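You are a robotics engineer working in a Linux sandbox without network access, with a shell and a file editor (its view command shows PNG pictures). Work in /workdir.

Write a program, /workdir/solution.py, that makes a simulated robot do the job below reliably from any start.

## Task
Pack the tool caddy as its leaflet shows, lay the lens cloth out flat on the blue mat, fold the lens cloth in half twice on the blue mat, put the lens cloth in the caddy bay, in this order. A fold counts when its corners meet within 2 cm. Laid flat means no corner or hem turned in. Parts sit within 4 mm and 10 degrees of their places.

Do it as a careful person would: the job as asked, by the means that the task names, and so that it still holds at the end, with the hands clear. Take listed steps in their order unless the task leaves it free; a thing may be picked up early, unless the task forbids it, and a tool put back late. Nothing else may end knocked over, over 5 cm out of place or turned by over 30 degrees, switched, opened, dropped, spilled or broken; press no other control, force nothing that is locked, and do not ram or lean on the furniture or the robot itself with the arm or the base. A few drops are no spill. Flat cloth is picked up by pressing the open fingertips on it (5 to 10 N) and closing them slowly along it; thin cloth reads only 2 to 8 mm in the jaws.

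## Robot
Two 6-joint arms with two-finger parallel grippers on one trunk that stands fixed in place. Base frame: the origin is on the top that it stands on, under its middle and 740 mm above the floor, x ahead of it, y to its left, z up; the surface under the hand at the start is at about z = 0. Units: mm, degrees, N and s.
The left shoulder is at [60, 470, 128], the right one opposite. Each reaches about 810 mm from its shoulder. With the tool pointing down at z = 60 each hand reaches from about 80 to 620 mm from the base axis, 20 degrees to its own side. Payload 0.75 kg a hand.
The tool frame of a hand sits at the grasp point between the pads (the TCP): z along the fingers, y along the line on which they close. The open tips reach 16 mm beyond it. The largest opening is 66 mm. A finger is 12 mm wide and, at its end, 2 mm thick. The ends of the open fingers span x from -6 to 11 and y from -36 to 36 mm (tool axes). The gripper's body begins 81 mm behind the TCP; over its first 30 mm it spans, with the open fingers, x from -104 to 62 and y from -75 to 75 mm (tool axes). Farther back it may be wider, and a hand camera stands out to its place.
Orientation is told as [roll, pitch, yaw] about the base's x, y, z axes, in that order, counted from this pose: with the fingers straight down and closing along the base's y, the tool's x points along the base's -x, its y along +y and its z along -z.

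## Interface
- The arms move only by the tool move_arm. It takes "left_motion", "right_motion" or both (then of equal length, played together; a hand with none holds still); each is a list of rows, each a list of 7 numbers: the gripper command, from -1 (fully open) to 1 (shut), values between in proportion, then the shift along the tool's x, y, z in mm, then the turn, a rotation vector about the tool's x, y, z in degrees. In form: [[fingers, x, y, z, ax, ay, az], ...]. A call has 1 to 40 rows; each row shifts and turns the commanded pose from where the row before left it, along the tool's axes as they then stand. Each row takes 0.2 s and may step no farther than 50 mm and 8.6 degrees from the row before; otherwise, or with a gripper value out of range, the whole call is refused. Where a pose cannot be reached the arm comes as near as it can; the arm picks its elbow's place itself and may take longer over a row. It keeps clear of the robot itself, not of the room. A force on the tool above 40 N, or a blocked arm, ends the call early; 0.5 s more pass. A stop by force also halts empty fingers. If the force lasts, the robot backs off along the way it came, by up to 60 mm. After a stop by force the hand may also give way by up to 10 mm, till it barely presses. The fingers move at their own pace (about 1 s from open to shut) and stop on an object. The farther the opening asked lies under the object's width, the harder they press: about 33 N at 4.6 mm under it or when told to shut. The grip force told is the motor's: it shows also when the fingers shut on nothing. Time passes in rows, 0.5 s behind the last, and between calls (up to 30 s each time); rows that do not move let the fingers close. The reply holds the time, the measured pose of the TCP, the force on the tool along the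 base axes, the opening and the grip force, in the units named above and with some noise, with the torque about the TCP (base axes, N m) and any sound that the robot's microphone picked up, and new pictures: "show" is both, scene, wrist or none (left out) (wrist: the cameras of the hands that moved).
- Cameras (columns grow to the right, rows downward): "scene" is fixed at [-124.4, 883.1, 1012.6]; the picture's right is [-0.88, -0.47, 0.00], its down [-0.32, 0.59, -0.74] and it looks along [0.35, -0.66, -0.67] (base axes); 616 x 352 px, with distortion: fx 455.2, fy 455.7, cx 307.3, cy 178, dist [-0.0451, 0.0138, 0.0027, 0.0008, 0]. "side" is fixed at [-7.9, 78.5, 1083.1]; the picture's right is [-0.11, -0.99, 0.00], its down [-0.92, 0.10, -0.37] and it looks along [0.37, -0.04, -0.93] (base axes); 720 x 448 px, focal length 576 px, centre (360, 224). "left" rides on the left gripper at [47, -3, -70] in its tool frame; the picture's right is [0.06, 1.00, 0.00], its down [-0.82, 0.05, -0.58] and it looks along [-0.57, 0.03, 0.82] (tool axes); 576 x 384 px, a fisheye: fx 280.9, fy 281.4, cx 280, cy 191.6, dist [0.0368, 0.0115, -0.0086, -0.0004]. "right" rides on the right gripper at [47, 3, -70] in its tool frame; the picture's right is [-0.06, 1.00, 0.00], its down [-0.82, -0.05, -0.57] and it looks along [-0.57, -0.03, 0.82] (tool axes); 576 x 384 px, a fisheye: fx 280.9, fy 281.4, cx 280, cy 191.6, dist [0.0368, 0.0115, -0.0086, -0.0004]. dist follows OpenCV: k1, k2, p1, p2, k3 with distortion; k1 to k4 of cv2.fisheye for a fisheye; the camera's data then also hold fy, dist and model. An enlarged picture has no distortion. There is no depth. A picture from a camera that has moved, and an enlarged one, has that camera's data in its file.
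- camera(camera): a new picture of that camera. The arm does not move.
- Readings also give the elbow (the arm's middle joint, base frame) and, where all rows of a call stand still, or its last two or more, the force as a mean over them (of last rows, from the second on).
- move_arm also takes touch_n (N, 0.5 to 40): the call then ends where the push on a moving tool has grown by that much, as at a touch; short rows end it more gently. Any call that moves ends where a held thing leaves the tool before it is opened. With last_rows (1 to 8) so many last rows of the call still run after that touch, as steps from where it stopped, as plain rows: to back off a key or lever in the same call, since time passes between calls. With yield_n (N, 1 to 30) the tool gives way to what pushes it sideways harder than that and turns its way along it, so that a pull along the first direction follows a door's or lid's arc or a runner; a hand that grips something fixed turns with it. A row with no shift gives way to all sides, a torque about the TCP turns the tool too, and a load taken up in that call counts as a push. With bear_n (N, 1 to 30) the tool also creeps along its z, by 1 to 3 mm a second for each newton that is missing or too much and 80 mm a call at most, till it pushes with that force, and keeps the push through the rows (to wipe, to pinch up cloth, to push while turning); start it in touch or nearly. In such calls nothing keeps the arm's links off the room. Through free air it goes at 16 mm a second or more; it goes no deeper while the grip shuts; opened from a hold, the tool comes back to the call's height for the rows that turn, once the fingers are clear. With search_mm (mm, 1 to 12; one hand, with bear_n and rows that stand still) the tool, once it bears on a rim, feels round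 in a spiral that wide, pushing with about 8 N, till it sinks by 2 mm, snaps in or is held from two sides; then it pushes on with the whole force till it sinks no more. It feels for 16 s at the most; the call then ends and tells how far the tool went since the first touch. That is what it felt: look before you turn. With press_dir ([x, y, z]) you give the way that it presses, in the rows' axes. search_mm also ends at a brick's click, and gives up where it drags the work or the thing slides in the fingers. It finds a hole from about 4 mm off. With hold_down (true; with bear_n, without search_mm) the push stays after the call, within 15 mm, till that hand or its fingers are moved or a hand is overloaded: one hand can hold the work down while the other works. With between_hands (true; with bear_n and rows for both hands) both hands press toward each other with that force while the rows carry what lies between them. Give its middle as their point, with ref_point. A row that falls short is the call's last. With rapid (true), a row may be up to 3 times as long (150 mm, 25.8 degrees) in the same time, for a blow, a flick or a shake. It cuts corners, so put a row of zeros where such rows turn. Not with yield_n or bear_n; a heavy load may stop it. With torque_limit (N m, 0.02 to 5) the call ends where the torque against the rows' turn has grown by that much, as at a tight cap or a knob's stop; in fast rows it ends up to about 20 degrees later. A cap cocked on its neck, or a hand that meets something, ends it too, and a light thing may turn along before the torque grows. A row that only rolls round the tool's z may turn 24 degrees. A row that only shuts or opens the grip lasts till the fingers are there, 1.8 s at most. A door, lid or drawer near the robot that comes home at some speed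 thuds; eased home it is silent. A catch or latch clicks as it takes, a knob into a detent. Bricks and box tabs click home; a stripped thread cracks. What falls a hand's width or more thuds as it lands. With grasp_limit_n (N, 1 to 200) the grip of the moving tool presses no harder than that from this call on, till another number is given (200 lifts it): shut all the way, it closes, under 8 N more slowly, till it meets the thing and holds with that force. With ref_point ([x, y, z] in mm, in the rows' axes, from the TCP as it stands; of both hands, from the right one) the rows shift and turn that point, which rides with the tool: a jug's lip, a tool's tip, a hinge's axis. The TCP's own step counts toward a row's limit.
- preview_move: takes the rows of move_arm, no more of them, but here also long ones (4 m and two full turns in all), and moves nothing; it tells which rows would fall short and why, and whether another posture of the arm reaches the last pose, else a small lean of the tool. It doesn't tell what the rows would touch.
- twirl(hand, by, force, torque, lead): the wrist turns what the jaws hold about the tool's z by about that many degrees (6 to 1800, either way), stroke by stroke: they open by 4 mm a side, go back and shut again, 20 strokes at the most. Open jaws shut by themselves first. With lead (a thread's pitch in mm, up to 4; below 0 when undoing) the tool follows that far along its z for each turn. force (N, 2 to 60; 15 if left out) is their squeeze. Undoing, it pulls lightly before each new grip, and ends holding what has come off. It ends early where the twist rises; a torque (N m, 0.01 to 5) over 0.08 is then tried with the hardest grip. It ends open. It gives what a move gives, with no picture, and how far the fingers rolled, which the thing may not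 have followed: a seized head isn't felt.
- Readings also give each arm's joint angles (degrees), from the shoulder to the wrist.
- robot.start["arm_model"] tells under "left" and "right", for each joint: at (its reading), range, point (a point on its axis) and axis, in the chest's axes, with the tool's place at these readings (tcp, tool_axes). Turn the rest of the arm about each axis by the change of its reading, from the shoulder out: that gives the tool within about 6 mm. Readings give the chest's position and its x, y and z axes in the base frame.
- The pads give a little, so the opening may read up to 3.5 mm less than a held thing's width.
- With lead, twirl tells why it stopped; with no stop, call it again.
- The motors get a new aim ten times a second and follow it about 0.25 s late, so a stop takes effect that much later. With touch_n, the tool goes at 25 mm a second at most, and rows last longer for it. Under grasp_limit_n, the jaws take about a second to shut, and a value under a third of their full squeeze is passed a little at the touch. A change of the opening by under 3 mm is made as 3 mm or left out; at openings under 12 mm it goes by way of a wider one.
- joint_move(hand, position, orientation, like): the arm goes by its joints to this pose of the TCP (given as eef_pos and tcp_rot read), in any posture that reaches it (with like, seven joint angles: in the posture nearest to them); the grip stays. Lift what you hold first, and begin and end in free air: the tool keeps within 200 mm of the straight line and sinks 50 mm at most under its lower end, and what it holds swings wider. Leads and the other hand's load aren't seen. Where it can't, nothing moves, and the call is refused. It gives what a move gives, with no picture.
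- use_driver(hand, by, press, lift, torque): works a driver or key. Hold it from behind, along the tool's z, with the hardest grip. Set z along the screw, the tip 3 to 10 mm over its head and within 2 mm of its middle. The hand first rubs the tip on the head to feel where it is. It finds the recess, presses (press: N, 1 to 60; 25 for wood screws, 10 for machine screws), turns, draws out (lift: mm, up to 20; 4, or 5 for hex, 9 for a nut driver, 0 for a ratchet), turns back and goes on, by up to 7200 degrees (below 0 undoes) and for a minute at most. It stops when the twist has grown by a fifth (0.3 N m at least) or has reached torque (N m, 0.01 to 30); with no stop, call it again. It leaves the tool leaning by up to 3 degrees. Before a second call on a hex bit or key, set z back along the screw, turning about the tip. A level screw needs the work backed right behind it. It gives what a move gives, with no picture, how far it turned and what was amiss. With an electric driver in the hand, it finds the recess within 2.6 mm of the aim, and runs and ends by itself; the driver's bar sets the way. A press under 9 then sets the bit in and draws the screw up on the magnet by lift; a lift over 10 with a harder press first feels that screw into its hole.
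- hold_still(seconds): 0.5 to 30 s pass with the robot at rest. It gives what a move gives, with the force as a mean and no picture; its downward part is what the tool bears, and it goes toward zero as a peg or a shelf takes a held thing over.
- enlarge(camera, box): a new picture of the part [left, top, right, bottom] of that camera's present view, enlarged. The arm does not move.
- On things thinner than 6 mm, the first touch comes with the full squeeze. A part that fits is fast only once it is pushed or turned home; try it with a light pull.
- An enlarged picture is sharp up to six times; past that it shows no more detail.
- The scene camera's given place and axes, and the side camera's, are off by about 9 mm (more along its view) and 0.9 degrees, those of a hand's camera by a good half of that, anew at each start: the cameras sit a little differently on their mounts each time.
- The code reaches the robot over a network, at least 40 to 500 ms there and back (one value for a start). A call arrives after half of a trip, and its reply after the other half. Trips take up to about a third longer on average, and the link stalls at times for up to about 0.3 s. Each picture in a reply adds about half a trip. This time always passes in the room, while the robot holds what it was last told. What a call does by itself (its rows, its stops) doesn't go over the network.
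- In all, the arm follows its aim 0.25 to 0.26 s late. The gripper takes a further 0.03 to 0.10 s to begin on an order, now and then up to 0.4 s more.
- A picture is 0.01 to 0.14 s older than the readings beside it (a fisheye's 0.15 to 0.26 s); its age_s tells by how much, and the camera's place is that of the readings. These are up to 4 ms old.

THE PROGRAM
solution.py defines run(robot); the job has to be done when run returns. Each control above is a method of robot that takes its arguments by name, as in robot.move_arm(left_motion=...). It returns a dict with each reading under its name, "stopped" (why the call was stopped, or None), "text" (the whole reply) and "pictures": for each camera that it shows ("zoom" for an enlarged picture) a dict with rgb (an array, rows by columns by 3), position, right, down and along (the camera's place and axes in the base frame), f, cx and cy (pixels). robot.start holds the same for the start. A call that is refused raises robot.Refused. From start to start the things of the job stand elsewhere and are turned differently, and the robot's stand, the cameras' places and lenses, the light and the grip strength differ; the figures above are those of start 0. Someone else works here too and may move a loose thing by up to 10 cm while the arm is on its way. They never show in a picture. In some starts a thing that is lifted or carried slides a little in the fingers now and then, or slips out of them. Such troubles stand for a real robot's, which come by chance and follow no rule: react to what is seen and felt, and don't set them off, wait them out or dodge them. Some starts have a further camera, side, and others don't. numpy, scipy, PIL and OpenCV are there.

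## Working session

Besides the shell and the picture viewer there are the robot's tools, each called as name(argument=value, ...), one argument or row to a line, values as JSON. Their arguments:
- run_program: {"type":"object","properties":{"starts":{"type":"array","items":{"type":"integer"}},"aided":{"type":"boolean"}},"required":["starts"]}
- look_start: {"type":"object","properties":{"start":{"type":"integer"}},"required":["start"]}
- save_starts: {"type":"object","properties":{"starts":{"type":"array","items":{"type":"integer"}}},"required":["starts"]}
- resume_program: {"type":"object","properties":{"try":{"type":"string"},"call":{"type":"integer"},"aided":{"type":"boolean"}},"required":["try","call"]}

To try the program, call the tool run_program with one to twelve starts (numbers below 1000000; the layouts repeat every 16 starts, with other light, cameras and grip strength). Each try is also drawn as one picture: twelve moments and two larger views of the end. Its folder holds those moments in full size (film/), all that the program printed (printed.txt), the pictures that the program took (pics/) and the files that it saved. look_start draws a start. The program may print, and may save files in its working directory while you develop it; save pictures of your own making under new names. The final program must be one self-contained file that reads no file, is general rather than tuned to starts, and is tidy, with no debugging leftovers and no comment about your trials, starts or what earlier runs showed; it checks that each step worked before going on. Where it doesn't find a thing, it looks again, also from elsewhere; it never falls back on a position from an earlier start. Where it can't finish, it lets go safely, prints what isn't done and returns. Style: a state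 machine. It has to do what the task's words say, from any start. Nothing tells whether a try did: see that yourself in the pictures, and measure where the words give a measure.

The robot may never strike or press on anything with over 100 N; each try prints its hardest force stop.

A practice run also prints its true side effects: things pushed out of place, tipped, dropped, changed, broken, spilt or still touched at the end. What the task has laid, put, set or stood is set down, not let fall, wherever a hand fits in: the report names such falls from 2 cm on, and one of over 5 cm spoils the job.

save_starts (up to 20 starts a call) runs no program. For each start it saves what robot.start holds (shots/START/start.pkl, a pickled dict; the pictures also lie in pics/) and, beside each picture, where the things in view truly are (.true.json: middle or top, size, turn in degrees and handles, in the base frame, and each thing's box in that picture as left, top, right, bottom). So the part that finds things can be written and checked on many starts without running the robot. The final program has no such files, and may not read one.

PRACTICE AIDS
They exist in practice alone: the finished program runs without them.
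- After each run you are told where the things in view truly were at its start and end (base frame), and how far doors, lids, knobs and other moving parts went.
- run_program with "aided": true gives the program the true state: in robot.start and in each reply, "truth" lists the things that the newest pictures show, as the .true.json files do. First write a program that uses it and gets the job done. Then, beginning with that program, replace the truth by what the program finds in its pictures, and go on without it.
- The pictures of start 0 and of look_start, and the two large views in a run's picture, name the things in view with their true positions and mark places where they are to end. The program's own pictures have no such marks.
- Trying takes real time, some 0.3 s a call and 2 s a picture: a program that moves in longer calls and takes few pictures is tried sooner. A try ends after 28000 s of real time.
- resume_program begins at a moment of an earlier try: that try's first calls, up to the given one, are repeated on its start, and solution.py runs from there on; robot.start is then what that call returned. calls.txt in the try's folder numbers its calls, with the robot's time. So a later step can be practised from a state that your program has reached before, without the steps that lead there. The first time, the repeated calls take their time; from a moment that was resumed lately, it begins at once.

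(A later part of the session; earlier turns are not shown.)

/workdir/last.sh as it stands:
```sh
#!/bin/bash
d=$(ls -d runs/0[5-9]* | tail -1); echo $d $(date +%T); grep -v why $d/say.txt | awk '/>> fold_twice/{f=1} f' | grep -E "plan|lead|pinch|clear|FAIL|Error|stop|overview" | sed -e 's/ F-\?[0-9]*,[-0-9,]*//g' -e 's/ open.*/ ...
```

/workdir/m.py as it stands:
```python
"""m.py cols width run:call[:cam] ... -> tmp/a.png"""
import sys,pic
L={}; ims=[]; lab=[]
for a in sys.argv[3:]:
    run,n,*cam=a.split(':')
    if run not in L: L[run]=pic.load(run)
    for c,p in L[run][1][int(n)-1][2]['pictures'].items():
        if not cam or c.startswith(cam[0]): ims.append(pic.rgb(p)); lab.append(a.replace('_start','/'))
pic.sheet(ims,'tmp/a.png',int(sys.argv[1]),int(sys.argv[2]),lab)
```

run_program(
  starts=[117,118,119,120,121,122,123,124,125,126,127,128],
  aided=true,
)

```text
start 117: the program ran to its end; ended at 1181 s after 341 calls; force stops 0; side effects: none; picture: runs/054_start117/film.png
truly, at the start (base frame, mm): solder pump middle [439.0, -313.0, 11.0], turned -93.0 degrees; tip pack middle [446.0, -495.0, 17.0], turned -10.0 degrees; pocket multimeter middle [310.0, -254.0, 15.0], turned -165.0 degrees; meter battery middle [184.0, -344.0, 24.0], turned -108.0 degrees; meter battery middle [538.0, -531.0, 24.0], turned 104.0 degrees; flux bottle middle [673.0, -387.0, 39.0], turned -160.0 degrees; solder spool middle [126.0, -315.0, 15.0], turned 118.0 degrees; tip cleaner middle [507.0, -291.0, 14.0], turned -162.0 degrees; wire spool middle [527.0, -421.0, 17.0], turned -87.0 degrees; wire spool middle [576.0, -388.0, 17.0], turned 83.0 degrees; lens cloth middle [298.0, -471.0, 12.0], its own corners [[179.0, -413.0, 1.0],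 [181.0, -527.0, 1.0], [422.0, -507.0, 1.0], [414.0, -428.0, 1.0]], 42% lying open; blue mat top [370.0, 190.0, 2.0], turned -90.0 degrees; caddy bay top [482.0, -90.0, 7.0], turned -90.0 degrees; diode box middle [380.0, 395.0, 11.0], turned -86.0 degrees; brown mailer right inner wall middle [320.0, 478.0, 2.0], turned to 0.0 degrees (shut 90.0, open 0.0); brown mailer right back ear middle [402.0, 551.0, 2.0], turned to 0.0 degrees (shut 90.0, open 0.0)
truly, at the end (base frame, mm): solder pump middle [239.0, -67.0, 23.0], turned -91.0 degrees; tip pack middle [239.0, -167.0, 29.0], turned 89.0 degrees; pocket multimeter middle [293.0, -39.0, 27.0], turned -90.0 degrees; meter battery middle [293.0, -131.0, 36.0], turned -90.0 degrees; meter battery middle [293.0, -101.0, 36.0], turned -90.0 degrees; flux bottle middle [294.0, -169.0, 51.0], turned -108.0 degrees; solder spool middle [362.0, -14.0, 27.0], turned 108.0 degrees; tip cleaner middle [362.0, -69.0, 26.0], turned -131.0 degrees; wire spool middle [361.0, -120.0, 29.0], turned -37.0 degrees; wire spool middle [362.0, -168.0, 29.0], turned 133.0 degrees; lens cloth middle [352.0, 100.0, 7.0], its own corners [[230.0, 160.0, 5.0], [457.0, 134.0, 3.0], [469.0, 131.0, 23.0], [236.0, 159.0, 12.0]], 46% lying open; blue mat top [370.0, 190.0, 2.0], turned -90.0 degrees; caddy bay top [482.0, -90.0, 7.0], turned -90.0 degrees; tool caddy middle [392.0, -90.0, 14.0], turned -90.0 degrees; clock leaflet middle [638.0, 150.0, 713.0], turned -90.0 degrees; diode box middle [380.0, 395.0, 11.0], turned -86.0 degrees
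truly, parts that move: brown mailer right inner wall turns from 90 (shut) to 0 (open) degrees: 0 at the start, 0 to 0 on the way, 0 at the end; brown mailer right back ear turns from 90 (shut) to 0 (open) degrees: 0 at the start, 0 to 0 on the way, 0 at the end
FAILED the cloth could not be folded a second time
{'fold twice': 5} 1181

start 118: the program ran to its end; ended at 1081 s after 349 calls; force stops 1, the hardest at 40 N; side effects: none; picture: runs/054_start118/film.png
truly, at the start (base frame, mm): solder pump middle [428.0, -392.0, 11.0], turned 4.0 degrees; tip pack middle [570.0, -544.0, 17.0], turned -81.0 degrees; pocket multimeter middle [75.0, -260.0, 15.0], turned -152.0 degrees; meter battery middle [547.0, -495.0, 24.0], turned -94.0 degrees; meter battery middle [462.0, -331.0, 24.0], turned 77.0 degrees; flux bottle middle [492.0, -504.0, 39.0], turned -119.0 degrees; solder spool middle [250.0, -359.0, 15.0], turned 111.0 degrees; tip cleaner middle [645.0, -440.0, 14.0], turned 8.0 degrees; wire spool middle [361.0, -333.0, 17.0], turned -117.0 degrees; wire spool middle [706.0, -495.0, 17.0], turned 53.0 degrees; lens cloth middle [325.0, -540.0, 11.0], its own corners [[203.0, -491.0, 1.0], [212.0, -603.0, 1.0], [452.0, -571.0, 1.0], [439.0, -493.0, 1.0]], 42% lying open; blue mat top [370.0, 90.0, 2.0], turned -90.0 degrees; caddy bay top [482.0, -190.0, 7.0], turned -90.0 degrees; brown mailer right back ear middle [401.0, 452.0, 2.0], turned to 0.0 degrees (shut 90.0, open 0.0); brown mailer right outer wall middle [320.0, 443.0, 2.0], turned to -0.0 degrees (shut 90.0, open 0.0); brown mailer back wall middle [403.0, 560.0, 2.0], turned to -0.0 degrees (shut 90.0, open 0.0)
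truly, at the end (base frame, mm): solder pump middle [238.0, -167.0, 23.0], turned -90.0 degrees; tip pack middle [239.0, -267.0, 29.0], turned -90.0 degrees; pocket multimeter middle [295.0, -138.0, 27.0], turned -90.0 degrees; meter battery middle [294.0, -201.0, 36.0], turned -90.0 degrees; meter battery middle [295.0, -231.0, 36.0], turned 90.0 degrees; flux bottle middle [295.0, -269.0, 51.0], turned -69.0 degrees; solder spool middle [362.0, -115.0, 27.0], turned 121.0 degrees; tip cleaner middle [363.0, -168.0, 26.0], turned 62.0 degrees; wire spool middle [361.0, -219.0, 29.0], turned -107.0 degrees; wire spool middle [361.0, -268.0, 29.0], turned 84.0 degrees; lens cloth middle [347.0, 2.0, 7.0], its own corners [[227.0, 65.0, 8.0], [464.0, 34.0, 4.0], [448.0, 56.0, 13.0], [235.0, 56.0, 15.0]], 47% lying open; blue mat top [370.0, 90.0, 2.0], turned -90.0 degrees; caddy bay top [482.0, -190.0, 7.0], turned -90.0 degrees; tool caddy middle [392.0, -190.0, 14.0], turned -90.0 degrees; relay box middle [270.0, 295.0, 11.0], turned -90.0 degrees; diode box middle [380.0, 295.0, 11.0], turned -86.0 degrees
truly, parts that move: brown mailer right back ear turns from 90 (shut) to 0 (open) degrees: 0 at the start, 0 to 0 on the way, 0 at the end; brown mailer right outer wall turns from 90 (shut) to 0 (open) degrees: -0 at the start, -0 to -0 on the way, -0 at the end; brown mailer back wall turns from 90 (shut) to 0 (open) degrees: -0 at the start, -0 to -0 on the way, -0 at the end; brown mailer right wall top turns from 90 (shut) to 0 (open) degrees: 0 at the start, 0 to 0 on the way, 0 at the end; brown mailer right inner wall turns from 90 (shut) to 0 (open) degrees: 0 at the start, 0 to 0 on the way, 0 at the end
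FAILED the cloth could not be folded a second time
{'survey': 3, 'tip cleaner': 2, 'multimeter': 2, 'smooth': 2, 'fold twice': 5} 1080

start 119: the program ran to its end; ended at 1042 s after 347 calls; force stops 0; side effects: none; picture: runs/054_start119/film.png
truly, at the start (base frame, mm): solder pump middle [439.0, -334.0, 11.0], turned 82.0 degrees; tip pack middle [306.0, -396.0, 17.0], turned 36.0 degrees; pocket multimeter middle [261.0, -314.0, 15.0], turned -94.0 degrees; meter battery middle [509.0, -326.0, 24.0], turned 45.0 degrees; meter battery middle [357.0, -298.0, 24.0], turned 82.0 degrees; flux bottle middle [641.0, -431.0, 39.0], turned 127.0 degrees; solder spool middle [94.0, -228.0, 15.0], turned 65.0 degrees; tip cleaner middle [370.0, -390.0, 14.0], turned 106.0 degrees; wire spool middle [550.0, -503.0, 17.0], turned -24.0 degrees; wire spool middle [115.0, -356.0, 17.0], turned 94.0 degrees; lens cloth middle [378.0, -514.0, 11.0], its own corners [[261.0, -452.0, 1.0], [260.0, -566.0, 1.0], [501.0, -552.0, 1.0], [495.0, -473.0, 1.0]], 42% lying open; blue mat top [370.0, 140.0, 2.0], turned -90.0 degrees; caddy bay top [482.0, -140.0, 7.0], turned -90.0 degrees; brown mailer right back ear middle [402.0, 501.0, 2.0], turned to 0.0 degrees (shut 90.0, open 0.0); brown mailer right wall top middle [320.0, 460.0, 2.0], turned to 0.0 degrees (shut 90.0, open 0.0); brown mailer right outer wall middle [320.0, 492.0, 2.0], turned to -0.0 degrees (shut 90.0, open 0.0)
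truly, at the end (base frame, mm): solder pump middle [239.0, -118.0, 23.0], turned -90.0 degrees; tip pack middle [238.0, -216.0, 29.0], turned 90.0 degrees; pocket multimeter middle [293.0, -89.0, 27.0], turned -90.0 degrees; meter battery middle [293.0, -151.0, 36.0], turned 90.0 degrees; meter battery middle [294.0, -182.0, 36.0], turned 90.0 degrees; flux bottle middle [295.0, -218.0, 51.0], turned 177.0 degrees; solder spool middle [361.0, -66.0, 27.0], turned 35.0 degrees; tip cleaner middle [362.0, -120.0, 26.0], turned 133.0 degrees; wire spool middle [362.0, -170.0, 29.0], turned 26.0 degrees; wire spool middle [363.0, -217.0, 29.0], turned 44.0 degrees; lens cloth middle [471.0, -131.0, 13.0], its own corners [[519.0, -59.0, 12.0], [513.0, -80.0, 23.0], [493.0, -65.0, 11.0], [507.0, -60.0, 20.0]], 26% lying open; blue mat top [370.0, 140.0, 2.0], turned -90.0 degrees; caddy bay top [482.0, -140.0, 7.0], turned -90.0 degrees; brown mailer right inner wall middle [320.0, 428.0, 2.0], turned to 0.0 degrees (shut 90.0, open 0.0); brown mailer right wall top middle [320.0, 460.0, 2.0], turned to 0.0 degrees (shut 90.0, open 0.0); brown mailer right outer wall middle [320.0, 492.0, 2.0], turned to -0.0 degrees (shut 90.0, open 0.0)
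truly, parts that move: brown mailer right back ear turns from 90 (shut) to 0 (open) degrees: 0 at the start, 0 to 0 on the way, 0 at the end; brown mailer right wall top turns from 90 (shut) to 0 (open) degrees: 0 at the start, 0 to 0 on the way, 0 at the end; brown mailer right outer wall turns from 90 (shut) to 0 (open) degrees: -0 at the start, -0 to -0 on the way, -0 at the end; brown mailer right inner wall turns from 90 (shut) to 0 (open) degrees: 0 at the start, 0 to 0 on the way, 0 at the end
{'black spool': 3, 'tip cleaner': 2, 'fold twice': 2} 1041

start 120: the program ran to its end; ended at 1146 s after 338 calls; force stops 0; side effects: none; picture: runs/054_start120/film.png
truly, at the start (base frame, mm): solder pump middle [470.0, -368.0, 11.0], turned 78.0 degrees; tip pack middle [584.0, -387.0, 17.0], turned -149.0 degrees; pocket multimeter middle [124.0, -284.0, 15.0], turned 83.0 degrees; meter battery middle [559.0, -307.0, 24.0], turned -111.0 degrees; meter battery middle [500.0, -496.0, 24.0], turned 76.0 degrees; flux bottle middle [313.0, -312.0, 39.0], turned 57.0 degrees; solder spool middle [238.0, -386.0, 15.0], turned 105.0 degrees; tip cleaner middle [533.0, -448.0, 14.0], turned 95.0 degrees; wire spool middle [319.0, -378.0, 17.0], turned -98.0 degrees; wire spool middle [373.0, -300.0, 17.0], turned -118.0 degrees; lens cloth middle [325.0, -490.0, 11.0], its own corners [[203.0, -441.0, 1.0], [212.0, -554.0, 1.0], [451.0, -521.0, 1.0], [439.0, -444.0, 1.0]], 42% lying open; blue mat top [370.0, 140.0, 2.0], turned -90.0 degrees; caddy bay top [482.0, -140.0, 7.0], turned -90.0 degrees; brown mailer right back ear middle [402.0, 501.0, 2.0], turned to 0.0 degrees (shut 90.0, open 0.0); brown mailer right wall top middle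 [320.0, 460.0, 2.0], turned to 0.0 degrees (shut 90.0, open 0.0); brown mailer right outer wall middle [320.0, 492.0, 2.0], turned to -0.0 degrees (shut 90.0, open 0.0)
truly, at the end (base frame, mm): solder pump middle [239.0, -117.0, 23.0], turned -90.0 degrees; tip pack middle [238.0, -217.0, 29.0], turned -90.0 degrees; pocket multimeter middle [293.0, -89.0, 27.0], turned -90.0 degrees; meter battery middle [294.0, -151.0, 36.0], turned -90.0 degrees; meter battery middle [293.0, -181.0, 36.0], turned 90.0 degrees; flux bottle middle [294.0, -218.0, 51.0], turned 67.0 degrees; solder spool middle [361.0, -66.0, 27.0], turned 134.0 degrees; tip cleaner middle [361.0, -119.0, 26.0], turned 145.0 degrees; wire spool middle [361.0, -170.0, 29.0], turned -67.0 degrees; wire spool middle [361.0, -218.0, 29.0], turned -89.0 degrees; lens cloth middle [474.0, -140.0, 13.0], its own corners [[513.0, -64.0, 14.0], [520.0, -87.0, 24.0], [507.0, -70.0, 23.0], [494.0, -54.0, 16.0]], 28% lying open; blue mat top [370.0, 140.0, 2.0], turned -90.0 degrees; caddy bay top [482.0, -140.0, 7.0], turned -90.0 degrees; brown mailer right inner wall middle [320.0, 428.0, 2.0], turned to 0.0 degrees (shut 90.0, open 0.0); brown mailer right wall top middle [320.0, 460.0, 2.0], turned to 0.0 degrees (shut 90.0, open 0.0); brown mailer right outer wall middle [320.0, 492.0, 2.0], turned to -0.0 degrees (shut 90.0, open 0.0)
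truly, parts that move: brown mailer right back ear turns from 90 (shut) to 0 (open) degrees: 0 at the start, 0 to 0 on the way, 0 at the end; brown mailer right wall top turns from 90 (shut) to 0 (open) degrees: 0 at the start, 0 to 0 on the way, 0 at the end; brown mailer right outer wall turns from 90 (shut) to 0 (open) degrees: -0 at the start, -0 to -0 on the way, -0 at the end; brown mailer right inner wall turns from 90 (shut) to 0 (open) degrees: 0 at the start, 0 to 0 on the way, 0 at the end
{'survey': 2, 'red spool': 2} 1145

start 121: the program ran to its end; ended at 1082 s after 343 calls; force stops 0; side effects: none; picture: runs/054_start121/film.png
truly, at the start (base frame, mm): solder pump middle [665.0, -552.0, 11.0], turned -173.0 degrees; tip pack middle [323.0, -399.0, 17.0], turned -56.0 degrees; pocket multimeter middle [221.0, -340.0, 15.0], turned -83.0 degrees; meter battery middle [703.0, -412.0, 24.0], turned 19.0 degrees; meter battery middle [469.0, -289.0, 24.0], turned 171.0 degrees; flux bottle middle [571.0, -417.0, 39.0], turned 147.0 degrees; solder spool middle [321.0, -322.0, 15.0], turned -98.0 degrees; tip cleaner middle [405.0, -302.0, 14.0], turned 166.0 degrees; wire spool middle [474.0, -344.0, 17.0], turned 62.0 degrees; wire spool middle [107.0, -250.0, 17.0], turned 90.0 degrees; lens cloth middle [342.0, -510.0, 11.0], its own corners [[214.0, -481.0, 1.0], [240.0, -590.0, 1.0], [471.0, -520.0, 1.0], [446.0, -444.0, 1.0]], 42% lying open; blue mat top [370.0, 140.0, 2.0], turned -90.0 degrees; caddy bay top [482.0, -140.0, 7.0], turned -90.0 degrees; brown mailer right back ear middle [402.0, 501.0, 2.0], turned to 0.0 degrees (shut 90.0, open 0.0); brown mailer right wall top middle [320.0, 460.0, 2.0],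 turned to 0.0 degrees (shut 90.0, open 0.0); brown mailer right outer wall middle [320.0, 492.0, 2.0], turned to -0.0 degrees (shut 90.0, open 0.0)
truly, at the end (base frame, mm): solder pump middle [238.0, -118.0, 23.0], turned -90.0 degrees; tip pack middle [239.0, -218.0, 29.0], turned -90.0 degrees; pocket multimeter middle [294.0, -88.0, 27.0], turned -90.0 degrees; meter battery middle [294.0, -151.0, 36.0], turned 90.0 degrees; meter battery middle [294.0, -181.0, 36.0], turned -90.0 degrees; flux bottle middle [294.0, -219.0, 51.0], turned -163.0 degrees; solder spool middle [363.0, -64.0, 27.0], turned -89.0 degrees; tip cleaner middle [362.0, -119.0, 26.0], turned -164.0 degrees; wire spool middle [362.0, -169.0, 29.0], turned 52.0 degrees; wire spool middle [361.0, -217.0, 29.0], turned 60.0 degrees; lens cloth middle [473.0, -141.0, 13.0], its own corners [[525.0, -73.0, 11.0], [511.0, -105.0, 37.0], [518.0, -76.0, 20.0], [519.0, -82.0, 15.0]], 24% lying open; blue mat top [370.0, 140.0, 2.0], turned -90.0 degrees; caddy bay top [482.0, -140.0, 7.0], turned -90.0 degrees; brown mailer right inner wall middle [320.0, 428.0, 2.0], turned to 0.0 degrees (shut 90.0, open 0.0); brown mailer right wall top middle [320.0, 460.0, 2.0], turned to 0.0 degrees (shut 90.0, open 0.0); brown mailer right outer wall middle [320.0, 492.0, 2.0], turned to -0.0 degrees (shut 90.0, open 0.0)
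truly, parts that move: brown mailer right back ear turns from 90 (shut) to 0 (open) degrees: 0 at the start, 0 to 0 on the way, 0 at the end; brown mailer right wall top turns from 90 (shut) to 0 (open) degrees: 0 at the start, 0 to 0 on the way, 0 at the end; brown mailer right outer wall turns from 90 (shut) to 0 (open) degrees: -0 at the start, -0 to -0 on the way, -0 at the end; brown mailer right inner wall turns from 90 (shut) to 0 (open) degrees: 0 at the start, 0 to 0 on the way, 0 at the end
{'fold twice': 3} 1081

start 122: the program ran to its end; ended at 1055 s after 315 calls; force stops 0; side effects: none; picture: runs/054_start122/film.png
truly, at the start (base frame, mm): solder pump middle [454.0, -391.0, 11.0], turned -110.0 degrees; tip pack middle [676.0, -612.0, 17.0], turned -11.0 degrees; pocket multimeter middle [246.0, -396.0, 15.0], turned -95.0 degrees; meter battery middle [545.0, -490.0, 24.0], turned -90.0 degrees; meter battery middle [504.0, -570.0, 24.0], turned 35.0 degrees; flux bottle middle [529.0, -356.0, 39.0], turned 111.0 degrees; solder spool middle [171.0, -322.0, 15.0], turned -121.0 degrees; tip cleaner middle [320.0, -366.0, 14.0], turned -164.0 degrees; wire spool middle [383.0, -432.0, 17.0], turned -123.0 degrees; wire spool middle [643.0, -500.0, 17.0], turned -51.0 degrees; lens cloth middle [322.0, -588.0, 11.0], its own corners [[198.0, -543.0, 1.0], [211.0, -655.0, 1.0], [449.0, -612.0, 1.0], [433.0, -534.0, 1.0]], 42% lying open; blue mat top [370.0, 90.0, 2.0], turned -90.0 degrees; caddy bay top [482.0, -190.0, 7.0], turned -90.0 degrees; brown mailer right back ear middle [402.0, 451.0, 2.0], turned to 0.0 degrees (shut 90.0, open 0.0); brown mailer right outer wall middle [320.0, 442.0, 2.0], turned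 to -0.0 degrees (shut 90.0, open 0.0); brown mailer right lid wing middle [485.0, 462.0, 2.0], turned to 0.0 degrees (shut 90.0, open 0.0)
truly, at the end (base frame, mm): solder pump middle [459.0, -392.0, 11.0], turned -105.0 degrees; tip pack middle [239.0, -267.0, 29.0], turned 90.0 degrees; pocket multimeter middle [294.0, -138.0, 27.0], turned -90.0 degrees; meter battery middle [293.0, -201.0, 36.0], turned -90.0 degrees; meter battery middle [293.0, -232.0, 36.0], turned 90.0 degrees; flux bottle middle [294.0, -270.0, 51.0], turned 140.0 degrees; solder spool middle [362.0, -115.0, 27.0], turned -112.0 degrees; tip cleaner middle [361.0, -170.0, 26.0], turned -153.0 degrees; wire spool middle [363.0, -219.0, 29.0], turned -74.0 degrees; wire spool middle [361.0, -267.0, 29.0], turned -22.0 degrees; lens cloth middle [482.0, -182.0, 12.0], its own corners [[543.0, -133.0, 8.0], [542.0, -142.0, 18.0], [547.0, -129.0, 19.0], [537.0, -129.0, 12.0]], 27% lying open; blue mat top [370.0, 90.0, 2.0], turned -90.0 degrees; caddy bay top [482.0, -190.0, 7.0], turned -90.0 degrees; brown mailer right outer wall middle [320.0, 442.0, 2.0], turned to -0.0 degrees (shut 90.0, open 0.0); brown mailer right wall top middle [320.0, 410.0, 2.0], turned to 0.0 degrees (shut 90.0, open 0.0); brown mailer right inner wall middle [320.0, 378.0, 2.0], turned to 0.0 degrees (shut 90.0, open 0.0)
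truly, parts that move: brown mailer right back ear turns from 90 (shut) to 0 (open) degrees: 0 at the start, 0 to 0 on the way, 0 at the end; brown mailer right outer wall turns from 90 (shut) to 0 (open) degrees: -0 at the start, -0 to -0 on the way, -0 at the end; brown mailer right lid wing turns from 90 (shut) to 0 (open) degrees: 0 at the start, 0 to 0 on the way, 0 at the end; brown mailer right wall top turns from 90 (shut) to 0 (open) degrees: 0 at the start, 0 to 0 on the way, 0 at the end; brown mailer right inner wall turns from 90 (shut) to 0 (open) degrees: 0 at the start, 0 to 0 on the way, 0 at the end
{} 1054

start 123: the program ran to its end; ended at 1022 s after 322 calls; force stops 0; side effects: none; picture: runs/054_start123/film.png
truly, at the start (base frame, mm): solder pump middle [515.0, -421.0, 11.0], turned -103.0 degrees; tip pack middle [507.0, -288.0, 17.0], turned 39.0 degrees; pocket multimeter middle [235.0, -405.0, 15.0], turned -176.0 degrees; meter battery middle [461.0, -546.0, 24.0], turned 19.0 degrees; meter battery middle [436.0, -306.0, 24.0], turned -179.0 degrees; flux bottle middle [627.0, -496.0, 39.0], turned 161.0 degrees; solder spool middle [362.0, -303.0, 15.0], turned 58.0 degrees; tip cleaner middle [427.0, -408.0, 14.0], turned -114.0 degrees; wire spool middle [698.0, -419.0, 17.0], turned 56.0 degrees; wire spool middle [146.0, -327.0, 17.0], turned 158.0 degrees; lens cloth middle [325.0, -490.0, 11.0], its own corners [[203.0, -441.0, 1.0], [212.0, -554.0, 1.0], [451.0, -521.0, 1.0], [439.0, -444.0, 1.0]], 42% lying open; blue mat top [370.0, 140.0, 2.0], turned -90.0 degrees; caddy bay top [482.0, -140.0, 7.0], turned -90.0 degrees; brown mailer right back ear middle [402.0, 501.0, 2.0], turned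 to 0.0 degrees (shut 90.0, open 0.0); brown mailer right wall top middle [320.0, 460.0, 2.0], turned to 0.0 degrees (shut 90.0, open 0.0); brown mailer right outer wall middle [320.0, 492.0, 2.0], turned to -0.0 degrees (shut 90.0, open 0.0)
truly, at the end (base frame, mm): solder pump middle [239.0, -118.0, 23.0], turned -91.0 degrees; tip pack middle [240.0, -217.0, 29.0], turned 90.0 degrees; pocket multimeter middle [293.0, -89.0, 27.0], turned -90.0 degrees; meter battery middle [294.0, -181.0, 36.0], turned 90.0 degrees; meter battery middle [293.0, -151.0, 36.0], turned -90.0 degrees; flux bottle middle [295.0, -219.0, 51.0], turned -150.0 degrees; solder spool middle [361.0, -66.0, 27.0], turned 88.0 degrees; tip cleaner middle [361.0, -120.0, 26.0], turned -85.0 degrees; wire spool middle [363.0, -168.0, 29.0], turned 85.0 degrees; wire spool middle [362.0, -217.0, 29.0], turned 148.0 degrees; lens cloth middle [344.0, 46.0, 8.0], its own corners [[223.0, 103.0, 3.0], [444.0, 72.0, 3.0], [450.0, 77.0, 27.0], [235.0, 103.0, 14.0]], 43% lying open; blue mat top [370.0, 140.0, 2.0], turned -90.0 degrees; caddy bay top [482.0, -140.0, 7.0], turned -90.0 degrees; tool caddy middle [392.0, -140.0, 14.0], turned -90.0 degrees; clock leaflet middle [638.0, 100.0, 713.0], turned -90.0 degrees; diode box middle [380.0, 345.0, 11.0], turned -86.0 degrees
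truly, parts that move: brown mailer right back ear turns from 90 (shut) to 0 (open) degrees: 0 at the start, 0 to 0 on the way, 0 at the end; brown mailer right wall top turns from 90 (shut) to 0 (open) degrees: 0 at the start, 0 to 0 on the way, 0 at the end; brown mailer right outer wall turns from 90 (shut) to 0 (open) degrees: -0 at the start, -0 to -0 on the way, -0 at the end; brown mailer right inner wall turns from 90 (shut) to 0 (open) degrees: 0 at the start, 0 to 0 on the way, 0 at the end
FAILED the cloth could not be folded a second time
{'fold twice': 5} 1022

start 124: the program ran to its end; ended at 1046 s after 341 calls; force stops 1, the hardest at 43 N; side effects: none; picture: runs/054_start124/film.png
truly, at the start (base frame, mm): solder pump middle [542.0, -578.0, 11.0], turned 16.0 degrees; tip pack middle [547.0, -420.0, 17.0], turned 83.0 degrees; pocket multimeter middle [87.0, -278.0, 15.0], turned 59.0 degrees; meter battery middle [470.0, -421.0, 24.0], turned -86.0 degrees; meter battery middle [500.0, -354.0, 24.0], turned 104.0 degrees; flux bottle middle [257.0, -342.0, 39.0], turned -131.0 degrees; solder spool middle [408.0, -321.0, 15.0], turned 68.0 degrees; tip cleaner middle [233.0, -406.0, 14.0], turned -5.0 degrees; wire spool middle [524.0, -305.0, 17.0], turned 17.0 degrees; wire spool middle [327.0, -391.0, 17.0], turned -122.0 degrees; lens cloth middle [300.0, -511.0, 12.0], its own corners [[175.0, -471.0, 1.0], [192.0, -582.0, 1.0], [428.0, -531.0, 1.0], [410.0, -454.0, 1.0]], 42% lying open; blue mat top [370.0, 140.0, 2.0], turned -90.0 degrees; caddy bay top [482.0, -140.0, 7.0], turned -90.0 degrees; tool caddy middle [392.0, -140.0, 14.0], turned -90.0 degrees; relay box middle [270.0, 345.0, 11.0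], turned -90.0 degrees; diode box middle [380.0, 345.0, 11.0], turned -86.0 degrees
truly, at the end (base frame, mm): solder pump middle [240.0, -117.0, 23.0], turned -90.0 degrees; tip pack middle [239.0, -216.0, 29.0], turned 90.0 degrees; pocket multimeter middle [294.0, -88.0, 27.0], turned -90.0 degrees; meter battery middle [295.0, -180.0, 36.0], turned -90.0 degrees; meter battery middle [294.0, -150.0, 36.0], turned 90.0 degrees; flux bottle middle [295.0, -220.0, 51.0], turned -122.0 degrees; solder spool middle [361.0, -66.0, 27.0], turned 98.0 degrees; tip cleaner middle [361.0, -120.0, 26.0], turned 25.0 degrees; wire spool middle [362.0, -169.0, 29.0], turned 47.0 degrees; wire spool middle [362.0, -218.0, 29.0], turned -93.0 degrees; lens cloth middle [259.0, 66.0, 7.0], its own corners [[232.0, 122.0, 4.0], [230.0, 113.0, 22.0], [190.0, 133.0, 10.0], [232.0, 120.0, 5.0]], 31% lying open; blue mat top [370.0, 140.0, 2.0], turned -90.0 degrees; caddy bay top [482.0, -140.0, 7.0], turned -90.0 degrees; tool caddy middle [392.0, -140.0, 14.0], turned -90.0 degrees; relay box middle [270.0, 345.0, 11.0], turned -90.0 degrees; diode box middle [380.0, 345.0, 11.0], turned -86.0 degrees
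truly, parts that move: brown mailer right inner wall turns from 90 (shut) to 0 (open) degrees: 0 at the start, 0 to 0 on the way, 0 at the end; brown mailer right wall top turns from 90 (shut) to 0 (open) degrees: 0 at the start, 0 to 0 on the way, 0 at the end; brown mailer right outer wall turns from 90 (shut) to 0 (open) degrees: -0 at the start, -0 to -0 on the way, -0 at the end
FAILED the corners of the cloth's second fold do not meet
{'fold twice': 4} 1045

start 125: the program ran to its end; ended at 1024 s after 327 calls; force stops 0; side effects: none; picture: runs/054_start125/film.png
truly, at the start (base frame, mm): solder pump middle [306.0, -391.0, 11.0], turned -167.0 degrees; tip pack middle [590.0, -460.0, 17.0], turned 45.0 degrees; pocket multimeter middle [135.0, -301.0, 15.0], turned -106.0 degrees; meter battery middle [492.0, -474.0, 24.0], turned -98.0 degrees; meter battery middle [478.0, -556.0, 24.0], turned 100.0 degrees; flux bottle middle [468.0, -330.0, 39.0], turned -45.0 degrees; solder spool middle [303.0, -312.0, 15.0], turned -129.0 degrees; tip cleaner middle [470.0, -399.0, 14.0], turned -158.0 degrees; wire spool middle [542.0, -550.0, 17.0], turned 160.0 degrees; wire spool middle [397.0, -315.0, 17.0], turned 171.0 degrees; lens cloth middle [301.0, -526.0, 11.0], its own corners [[181.0, -470.0, 1.0], [186.0, -584.0, 1.0], [426.0, -559.0, 1.0], [417.0, -482.0, 1.0]], 42% lying open; blue mat top [370.0, 140.0, 2.0], turned -90.0 degrees; caddy bay top [482.0, -140.0, 7.0], turned -90.0 degrees; tool caddy middle [392.0, -140.0, 14.0], turned -90.0 degrees; relay box middle [270.0, 345.0, 11.0], turned -90.0 degrees; diode box middle [380.0, 345.0, 11.0], turned -86.0 degrees
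truly, at the end (base frame, mm): solder pump middle [238.0, -116.0, 23.0], turned -90.0 degrees; tip pack middle [239.0, -216.0, 29.0], turned 92.0 degrees; pocket multimeter middle [293.0, -89.0, 27.0], turned -90.0 degrees; meter battery middle [294.0, -181.0, 36.0], turned -91.0 degrees; meter battery middle [293.0, -151.0, 36.0], turned 90.0 degrees; flux bottle middle [294.0, -218.0, 51.0], turned -15.0 degrees; solder spool middle [362.0, -64.0, 27.0], turned -99.0 degrees; tip cleaner middle [363.0, -118.0, 26.0], turned -108.0 degrees; wire spool middle [362.0, -170.0, 29.0], turned -149.0 degrees; wire spool middle [363.0, -218.0, 29.0], turned -175.0 degrees; lens cloth middle [472.0, -141.0, 12.0], its own corners [[533.0, -78.0, 8.0], [513.0, -92.0, 23.0], [525.0, -79.0, 16.0], [528.0, -74.0, 15.0]], 26% lying open; blue mat top [370.0, 140.0, 2.0], turned -90.0 degrees; caddy bay top [482.0, -140.0, 7.0], turned -90.0 degrees; brown mailer right inner wall middle [320.0, 428.0, 2.0], turned to 0.0 degrees (shut 90.0, open 0.0); brown mailer right wall top middle [320.0, 460.0, 2.0], turned to 0.0 degrees (shut 90.0, open 0.0); relay box middle [270.0, 345.0, 11.0], turned -90.0 degrees
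truly, parts that move: brown mailer right inner wall turns from 90 (shut) to 0 (open) degrees: 0 at the start, 0 to 0 on the way, 0 at the end; brown mailer right wall top turns from 90 (shut) to 0 (open) degrees: 0 at the start, 0 to 0 on the way, 0 at the end; brown mailer right outer wall turns from 90 (shut) to 0 (open) degrees: -0 at the start, -0 to -0 on the way, -0 at the end
{'turn over': 2} 1023

start 126: the program ran to its end; ended at 1076 s after 316 calls; force stops 0; side effects: sc pump is still touched; picture: runs/054_start126/film.png
truly, at the start (base frame, mm): solder pump middle [496.0, -362.0, 11.0], turned -86.0 degrees; tip pack middle [363.0, -299.0, 17.0], turned 78.0 degrees; pocket multimeter middle [131.0, -189.0, 15.0], turned -59.0 degrees; meter battery middle [634.0, -433.0, 24.0], turned -83.0 degrees; meter battery middle [579.0, -488.0, 24.0], turned -126.0 degrees; flux bottle middle [416.0, -305.0, 39.0], turned 49.0 degrees; solder spool middle [164.0, -296.0, 15.0], turned -92.0 degrees; tip cleaner middle [393.0, -405.0, 14.0], turned -141.0 degrees; wire spool middle [554.0, -356.0, 17.0], turned -2.0 degrees; wire spool middle [642.0, -568.0, 17.0], turned 12.0 degrees; lens cloth middle [301.0, -527.0, 11.0], its own corners [[187.0, -462.0, 1.0], [182.0, -575.0, 1.0], [423.0, -572.0, 1.0], [420.0, -494.0, 1.0]], 42% lying open; blue mat top [370.0, 140.0, 2.0], turned -90.0 degrees; caddy bay top [482.0, -140.0, 7.0], turned -90.0 degrees; tool caddy middle [392.0, -140.0, 14.0], turned -90.0 degrees; relay box middle [270.0, 345.0, 11.0], turned -90.0 degrees; diode box middle [380.0, 345.0, 11.0], turned -86.0 degrees
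truly, at the end (base frame, mm): solder pump middle [143.0, -264.0, 318.0], turned 93.0 degrees; tip pack middle [244.0, -195.0, 29.0], turned 86.0 degrees; pocket multimeter middle [307.0, -69.0, 27.0], turned -94.0 degrees; meter battery middle [300.0, -163.0, 36.0], turned -94.0 degrees; meter battery middle [302.0, -132.0, 36.0], turned -93.0 degrees; flux bottle middle [297.0, -201.0, 51.0], turned 74.0 degrees; solder spool middle [376.0, -51.0, 27.0], turned -107.0 degrees; tip cleaner middle [372.0, -106.0, 26.0], turned -115.0 degrees; wire spool middle [369.0, -155.0, 29.0], turned 63.0 degrees; wire spool middle [365.0, -204.0, 29.0], turned 58.0 degrees; lens cloth middle [146.0, -388.0, 8.0], its own corners [[23.0, -313.0, 1.0], [125.0, -510.0, 2.0], [250.0, -430.0, 3.0], [208.0, -345.0, 1.0]], 52% lying open; blue mat top [370.0, 140.0, 2.0], turned -90.0 degrees; caddy bay top [491.0, -135.0, 7.0], turned -94.0 degrees; brown mailer right inner wall middle [320.0, 428.0, 2.0], turned to 0.0 degrees (shut 90.0, open 0.0); brown mailer right wall top middle [320.0, 460.0, 2.0], turned to 0.0 degrees (shut 90.0, open 0.0); brown mailer right outer wall middle [320.0, 492.0, 2.0], turned to -0.0 degrees (shut 90.0, open 0.0)
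truly, parts that move: brown mailer right inner wall turns from 90 (shut) to 0 (open) degrees: 0 at the start, 0 to 0 on the way, 0 at the end; brown mailer right wall top turns from 90 (shut) to 0 (open) degrees: 0 at the start, 0 to 0 on the way, 0 at the end; brown mailer right outer wall turns from 90 (shut) to 0 (open) degrees: -0 at the start, -0 to -0 on the way, -0 at the end
FAILED a part for the caddy cannot be found
FAILED the cloth could not be brought within reach of both hands
{'survey': 9, 'left battery': 2, 'solder pump*': 2, 'fetch': 5, 'lift': 4} 1075

start 127: the program ran to its end; ended at 1077 s after 365 calls; force stops 0; side effects: none; picture: runs/054_start127/film.png
truly, at the start (base frame, mm): solder pump middle [483.0, -425.0, 11.0], turned 87.0 degrees; tip pack middle [420.0, -367.0, 17.0], turned -88.0 degrees; pocket multimeter middle [269.0, -393.0, 15.0], turned 170.0 degrees; meter battery middle [558.0, -426.0, 24.0], turned 104.0 degrees; meter battery middle [578.0, -537.0, 24.0], turned 144.0 degrees; flux bottle middle [309.0, -314.0, 39.0], turned 110.0 degrees; solder spool middle [180.0, -410.0, 15.0], turned -86.0 degrees; tip cleaner middle [43.0, -196.0, 14.0], turned -36.0 degrees; wire spool middle [431.0, -304.0, 17.0], turned -90.0 degrees; wire spool middle [355.0, -380.0, 17.0], turned -19.0 degrees; lens cloth middle [325.0, -490.0, 11.0], its own corners [[203.0, -441.0, 1.0], [212.0, -554.0, 1.0], [451.0, -521.0, 1.0], [439.0, -444.0, 1.0]], 42% lying open; blue mat top [370.0, 140.0, 2.0], turned -90.0 degrees; caddy bay top [482.0, -140.0, 7.0], turned -90.0 degrees; brown mailer right back ear middle [402.0, 501.0, 2.0], turned to 0.0 degrees (shut 90.0, open 0.0); brown mailer right wall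 top middle [320.0, 460.0, 2.0], turned to 0.0 degrees (shut 90.0, open 0.0); brown mailer right outer wall middle [320.0, 492.0, 2.0], turned to -0.0 degrees (shut 90.0, open 0.0)
truly, at the end (base frame, mm): solder pump middle [239.0, -118.0, 23.0], turned -90.0 degrees; tip pack middle [239.0, -216.0, 29.0], turned -89.0 degrees; pocket multimeter middle [294.0, -88.0, 27.0], turned -90.0 degrees; meter battery middle [294.0, -181.0, 36.0], turned 90.0 degrees; meter battery middle [294.0, -150.0, 36.0], turned -90.0 degrees; flux bottle middle [294.0, -219.0, 51.0], turned 120.0 degrees; solder spool middle [361.0, -66.0, 27.0], turned -78.0 degrees; tip cleaner middle [363.0, -119.0, 26.0], turned -85.0 degrees; wire spool middle [361.0, -169.0, 29.0], turned -79.0 degrees; wire spool middle [361.0, -218.0, 29.0], turned 12.0 degrees; lens cloth middle [474.0, -137.0, 12.0], its own corners [[524.0, -81.0, 8.0], [519.0, -88.0, 27.0], [534.0, -69.0, 13.0], [528.0, -76.0, 13.0]], 28% lying open; blue mat top [370.0, 140.0, 2.0], turned -90.0 degrees; caddy bay top [482.0, -140.0, 7.0], turned -90.0 degrees; brown mailer right inner wall middle [320.0, 428.0, 2.0], turned to 0.0 degrees (shut 90.0, open 0.0); brown mailer right wall top middle [320.0, 460.0, 2.0], turned to 0.0 degrees (shut 90.0, open 0.0); brown mailer right outer wall middle [320.0, 492.0, 2.0], turned to -0.0 degrees (shut 90.0, open 0.0)
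truly, parts that move: brown mailer right back ear turns from 90 (shut) to 0 (open) degrees: 0 at the start, 0 to 0 on the way, 0 at the end; brown mailer right wall top turns from 90 (shut) to 0 (open) degrees: 0 at the start, 0 to 0 on the way, 0 at the end; brown mailer right outer wall turns from 90 (shut) to 0 (open) degrees: -0 at the start, -0 to -0 on the way, -0 at the end; brown mailer right inner wall turns from 90 (shut) to 0 (open) degrees: 0 at the start, 0 to 0 on the way, 0 at the end
{'survey': 2, 'solder spool': 2, 'multimeter': 2, 'fold twice': 3} 1076

start 128: the program ran to its end; ended at 1060 s after 330 calls; force stops 0; side effects: none; picture: runs/054_start128/film.png
truly, at the start (base frame, mm): solder pump middle [511.0, -397.0, 11.0], turned 91.0 degrees; tip pack middle [489.0, -264.0, 17.0], turned 170.0 degrees; pocket multimeter middle [224.0, -276.0, 15.0], turned -86.0 degrees; meter battery middle [436.0, -285.0, 24.0], turned -5.0 degrees; meter battery middle [322.0, -268.0, 24.0], turned 44.0 degrees; flux bottle middle [621.0, -468.0, 39.0], turned 178.0 degrees; solder spool middle [91.0, -232.0, 15.0], turned -4.0 degrees; tip cleaner middle [152.0, -346.0, 14.0], turned 83.0 degrees; wire spool middle [394.0, -521.0, 17.0], turned -64.0 degrees; wire spool middle [547.0, -254.0, 17.0], turned -142.0 degrees; lens cloth middle [325.0, -440.0, 11.0], its own corners [[203.0, -391.0, 1.0], [212.0, -504.0, 1.0], [451.0, -471.0, 1.0], [439.0, -394.0, 1.0]], 42% lying open; blue mat top [370.0, 190.0, 2.0], turned -90.0 degrees; caddy bay top [482.0, -90.0, 7.0], turned -90.0 degrees; diode box middle [380.0, 395.0, 11.0], turned -86.0 degrees; brown mailer right inner wall middle [320.0, 478.0, 2.0], turned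 to 0.0 degrees (shut 90.0, open 0.0); brown mailer right back ear middle [402.0, 551.0, 2.0], turned to 0.0 degrees (shut 90.0, open 0.0)
truly, at the end (base frame, mm): solder pump middle [239.0, -69.0, 24.0], turned -90.0 degrees; tip pack middle [239.0, -166.0, 29.0], turned 90.0 degrees; pocket multimeter middle [294.0, -39.0, 27.0], turned -90.0 degrees; meter battery middle [293.0, -130.0, 36.0], turned 90.0 degrees; meter battery middle [293.0, -101.0, 36.0], turned 90.0 degrees; flux bottle middle [295.0, -168.0, 51.0], turned -132.0 degrees; solder spool middle [362.0, -16.0, 27.0], turned -34.0 degrees; tip cleaner middle [361.0, -70.0, 26.0], turned 73.0 degrees; wire spool middle [361.0, -120.0, 29.0], turned -14.0 degrees; wire spool middle [361.0, -167.0, 29.0], turned -133.0 degrees; lens cloth middle [346.0, 104.0, 8.0], its own corners [[233.0, 168.0, 10.0], [437.0, 128.0, 3.0], [448.0, 146.0, 3.0], [248.0, 170.0, 16.0]], 44% lying open; blue mat top [370.0, 190.0, 2.0], turned -90.0 degrees; caddy bay top [482.0, -90.0, 7.0], turned -90.0 degrees; tool caddy middle [392.0, -90.0, 14.0], turned -90.0 degrees; clock leaflet middle [638.0, 150.0, 713.0], turned -90.0 degrees; diode box middle [380.0, 395.0, 11.0], turned -86.0 degrees
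truly, parts that move: brown mailer right inner wall turns from 90 (shut) to 0 (open) degrees: 0 at the start, 0 to 0 on the way, 0 at the end; brown mailer right back ear turns from 90 (shut) to 0 (open) degrees: 0 at the start, 0 to 0 on the way, 0 at the end
FAILED the cloth could not be folded a second time
{'fold twice': 5} 1060
```

```bash
cd /workdir; cp -r src src_054; python3 res.py 054; for s in 117 118 123 128 121; do echo == $s; grep -v why runs/054_start$s/say.txt | awk '/>> fold_twice/{f=1} f' | grep -E "plan|swept|pinch|clear|lead l" | sed -e 's/ F-\?[0-9]*,[-0-9,]*//g' -e 's/ open.*//' -e 's/    */ /' | cut -c1-140 | head -14; done
```

```text
17 0.98 n-7,49 | F1 0,2,7 1,1,11 | X | F1 2,-1,8 0,6,16 | X | F1 6,-1,7 12,-3,20 | F1 6,-1,7 12,-3,20 | F1 6,-1,7 12,-3,20 | [341] FAILED the cloth could not be folded a secon
18 0.96 F1 5,-6,8 1,0,2 | n-7,13 | F1 5,-6,8 -4,6,1 | X | F1 7,-8,7 -9,23,10 | X | F1 8,-9,7 -10,25,7 | X | F1 8,-9,7 -16,22,9 | F1 8,-9,7 -16,22,9 | [349] FAILED the cloth could not be folded a secon
19 0.97 F1 -2,-7,10 -2,3,11 | X | F1 0,-10,10 -5,13,9 | F2 z7 3,-7,12 1,-18,6 -12,-11,16 (18/18) | end z12 -1,-12,20 -6,-26,11 -21,-6,23 (26/27)
20 0.99 F1 -3,0,4 0,3,9 | F2 z6 11,-1,9 -2,4,16 -9,2,19 (20/22) | end z14 10,-19,16 -6,-7,22 -23,6,24 (41/42) | n18,0 | end z14 10,-19,16 -6,-6,23 -23,7,24 (42/42)
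21 0.97 F1 2,-7,11 6,-4,11 | X | F1 5,-9,11 5,1,9 | X | F1 8,-9,12 6,3,6 | F2 z4 -6,-6,11 -1,0,13 -36,-20,34 (41/50) | end z11 -9,-6,15 -3,-7,20 -32,-14,37 (34/43)
22 0.99 n15,57 | F1 2,-4,13 0,6,10 | F2 z3 8,-4,10 4,8,15 -12,2,14 (20/21) | end z8 4,-6,12 4,4,19 -9,-1,18 (13/15)
23 0.95 F1 6,4,12 2,-2,10 | X | F1 10,0,11 3,2,9 | X | F1 11,0,11 -2,-2,7 | X | F1 12,-1,11 19,5,18 | X | F1 12,0,11 6,5,24 | [322] FAILED the cloth could not be folded a secon
24 0.98 F1 -2,-1,4 1,11,8 | X | F1 1,-3,5 1,7,5 | X | F1 1,-3,4 2,5,4 | X | F1 3,-2,6 5,4,1 | F2 z4 0,-2,5 42,11,10 2,-9,22 (44/46) | [341] FAILED the corners of the cloth's second fol
25 0.97 n8,19 | F1 -1,-2,13 1,14,11 | F2 z3 5,-3,10 -1,-3,13 -16,-20,18 (27/29) | end z8 4,-5,15 -1,-8,16 -14,-20,23 (24/28)
26 None [277] FAILED a part for the caddy cannot be found | [316] FAILED the cloth could not be brought within
27 0.97 F1 4,7,10 4,4,11 | X | F1 6,3,12 0,12,11 | X | F1 7,3,13 7,16,15 | F2 z3 9,3,9 12,11,5 -4,-6,22 (23/28) | end z8 5,4,13 12,10,13 -7,-5,27 (24/27)
28 0.98 F1 13,2,6 9,2,9 | X | F1 14,2,6 8,16,3 | X | F1 15,2,6 16,12,0 | X | F1 15,2,6 11,13,0 | X | F1 15,2,6 11,18,0 | [330] FAILED the cloth could not be folded a secon
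== 117
[293] plan 0 [('l', -1, -16), ('r', 1, -32)]
[297] lead l 456,120,49 o33.6 r 462,66,48 o36.5 | 223,172,4 462,166,3 463,167,14 223,174,11
[301] swept l o1.6 r o2.6
[302] lead l 435,119,19 o1.6 r 441,68,27 o2.2 | 224,169,4 460,151,5 452,139,33 226,168,12
[302] pinch l at 442,121,2 G25 o1.6 r at 442,67,2 G28 o2.2
[303] lead l 418,120,41 o1.6 r 421,69,42 o2.2 | 224,169,4 462,147,8 429,140,58 226,168,12
[303] lifts clear False
[309] plan 0 [('l', -1, -28), ('r', 1, -28)]
[313] lead l 455,103,50 o33.9 r 438,61,52 o37.4 | 224,169,4 463,147,3 463,153,19 226,168,12
[317] swept l o2.2 r o4.5
[318] lead l 418,115,20 o2.2 r 421,63,25 o2.2 | 226,163,5 424,148,20 428,139,30 230,162,12
[318] pinch l at 426,117,2 G25 o2.2 r at 424,61,2 G28 o2.2
[319] lead l 415,106,42 o2.2 r 400,62,41 o2.2 | 226,163,5 422,139,44 423,131,55 231,162,12
[319] lifts clear False
== 118
[304] plan 0 [('l', -1, -28), ('r', 1, -24)]
[307] lead l 463,17,52 o33.7 r 474,-38,50 o37.4 | 231,70,8 471,60,5 467,66,6 236,64,16
[311] swept l o3.5 r o2.0
[312] lead l 440,16,19 o3.3 r 449,-40,21 o2.0 | 231,67,8 458,38,17 439,53,43 238,59,15
[312] pinch l at 446,16,2 G25 o3.3 r at 450,-42,2 G28 o2.0
[313] lead l 423,16,41 o3.3 r 434,-37,42 o2.0 | 231,67,8 441,38,44 414,54,62 238,59,15
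[313] lifts clear False
[317] plan 0 [('l', -1, -28), ('r', 1, -24)]
[320] lead l 462,14,53 o34.1 r 463,-40,49 o36.7 | 231,67,8 469,41,4 460,64,14 238,59,15
[324] swept l o5.1 r o4.2
[325] lead l 430,14,20 o2.4 r 436,-41,20 o2.4 | 231,66,8 453,32,18 445,56,30 239,57,15
[325] pinch l at 437,14,2 G25 o2.4 r at 436,-42,2 G28 o2.4
[326] lead l 424,14,41 o2.4 r 423,-41,40 o2.4 | 231,66,8 445,33,43 425,61,54 239,57,15
[326] lifts clear False
== 123
[268] plan 0 [('l', -1, -32), ('r', 1, -20)]
[272] lead l 470,55,50 o33.7 r 476,-1,49 o37.1 | 231,102,3 473,105,3 475,103,13 237,106,15
[276] swept l o1.7 r o2.4
[277] lead l 451,54,21 o1.7 r 457,0,24 o1.7 | 232,97,3 465,100,5 471,91,31 242,97,14
[277] pinch l at 454,54,2 G25 o1.7 r at 457,0,2 G28 o1.7
[278] lead l 430,55,44 o1.7 r 435,1,43 o1.7 | 232,97,3 471,92,14 438,95,54 242,97,14
[278] lifts clear False
[283] plan 0 [('l', -1, -24), ('r', 1, -24)]
[286] lead l 472,46,51 o33.7 r 455,-8,50 o36.7 | 233,98,3 474,92,4 477,94,13 243,98,14
[290] swept l o1.7 r o1.7
[291] lead l 444,47,22 o1.7 r 440,-4,23 o1.7 | 233,98,3 453,78,41 448,88,43 244,98,14
[291] pinch l at 451,49,2 G25 o1.7 r at 441,-6,2 G28 o1.7
[292] lead l 429,41,42 o1.7 r 415,-7,42 o1.7 | 233,98,3 432,74,63 425,83,63 243,98,14
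[292] lifts clear False
== 128
[268] plan 0 [('l', -1, -28), ('r', -1, 36)]
[272] lead l 473,112,49 o33.9 r 476,57,52 o36.8 | 238,170,10 475,156,3 484,158,12 251,172,16
[276] swept l o2.1 r o1.8
[277] lead l 450,111,19 o2.1 r 454,65,26 o1.8 | 237,168,10 475,146,3 472,142,27 251,170,16
[277] pinch l at 458,111,2 G25 o2.1 r at 456,62,2 G28 o1.8
[278] lead l 432,108,42 o2.1 r 432,60,44 o1.8 | 237,168,10 474,130,3 454,146,48 251,170,16
[278] lifts clear False
[284] plan None False
[284] plan 0 [('l', -1, -24), ('r', 1, -28)]
[288] lead l 468,99,49 o33.9 r 459,50,51 o36.8 | 237,168,10 474,131,3 482,147,6 251,170,16
[292] swept l o2.4 r o1.8
[293] lead l 432,109,20 o2.4 r 439,53,16 o1.8 | 237,168,10 442,131,15 460,144,22 251,169,16
[293] pinch l at 438,109,2 G25 o2.4 r at 442,50,2 G28 o1.8
[294] lead l 431,101,42 o2.4 r 420,53,43 o1.8 | 237,168,10 443,123,40 457,137,53 252,170,16
== 121
[276] plan 0 [('l', -1, -24), ('r', 1, -24)]
[280] lead l 466,60,50 o33.6 r 466,8,49 o36.8 | 232,126,3 468,111,3 474,107,14 234,119,14
[284] swept l o1.9 r o1.9
[285] lead l 445,61,22 o1.9 r 446,11,21 o1.9 | 231,119,3 458,110,19 459,97,37 236,110,14
[285] pinch l at 450,61,2 G25 o1.9 r at 447,9,2 G28 o1.9
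[286] lead l 427,60,40 o1.9 r 426,11,41 o1.9 | 231,119,3 469,99,6 434,96,59 236,110,14
[286] lifts clear False
[292] plan 0 [('l', -1, -28), ('r', 1, -24)]
[296] lead l 464,49,51 o33.9 r 442,2,50 o37.4 | 231,119,3 469,99,3 474,100,12 236,110,14
[300] swept l o2.9 r o2.2
[301] lead l 428,61,24 o2.9 r 426,4,21 o1.9 | 231,114,3 444,82,10 443,93,27 239,105,15
[301] pinch l at 433,62,2 G25 o2.9 r at 427,4,2 G28 o1.9
[302] lead l 425,52,41 o2.9 r 403,3,40 o1.9 | 231,114,3 444,73,32 438,84,49 239,105,15
[302] lifts clear False
```

```bash
cd /workdir; grep -h variant runs/054_start*/say.txt | tr '\n' ';'; python3 m.py 3 1500 054_start117:297:l 054_start117:302:l 054_start117:303:l 054_start123:272:l 054_start123:277:l 054_start123:278:l 054_start118:307:l 054_start118:312:l 054_start118:313:l
```

```text
(no output)
```

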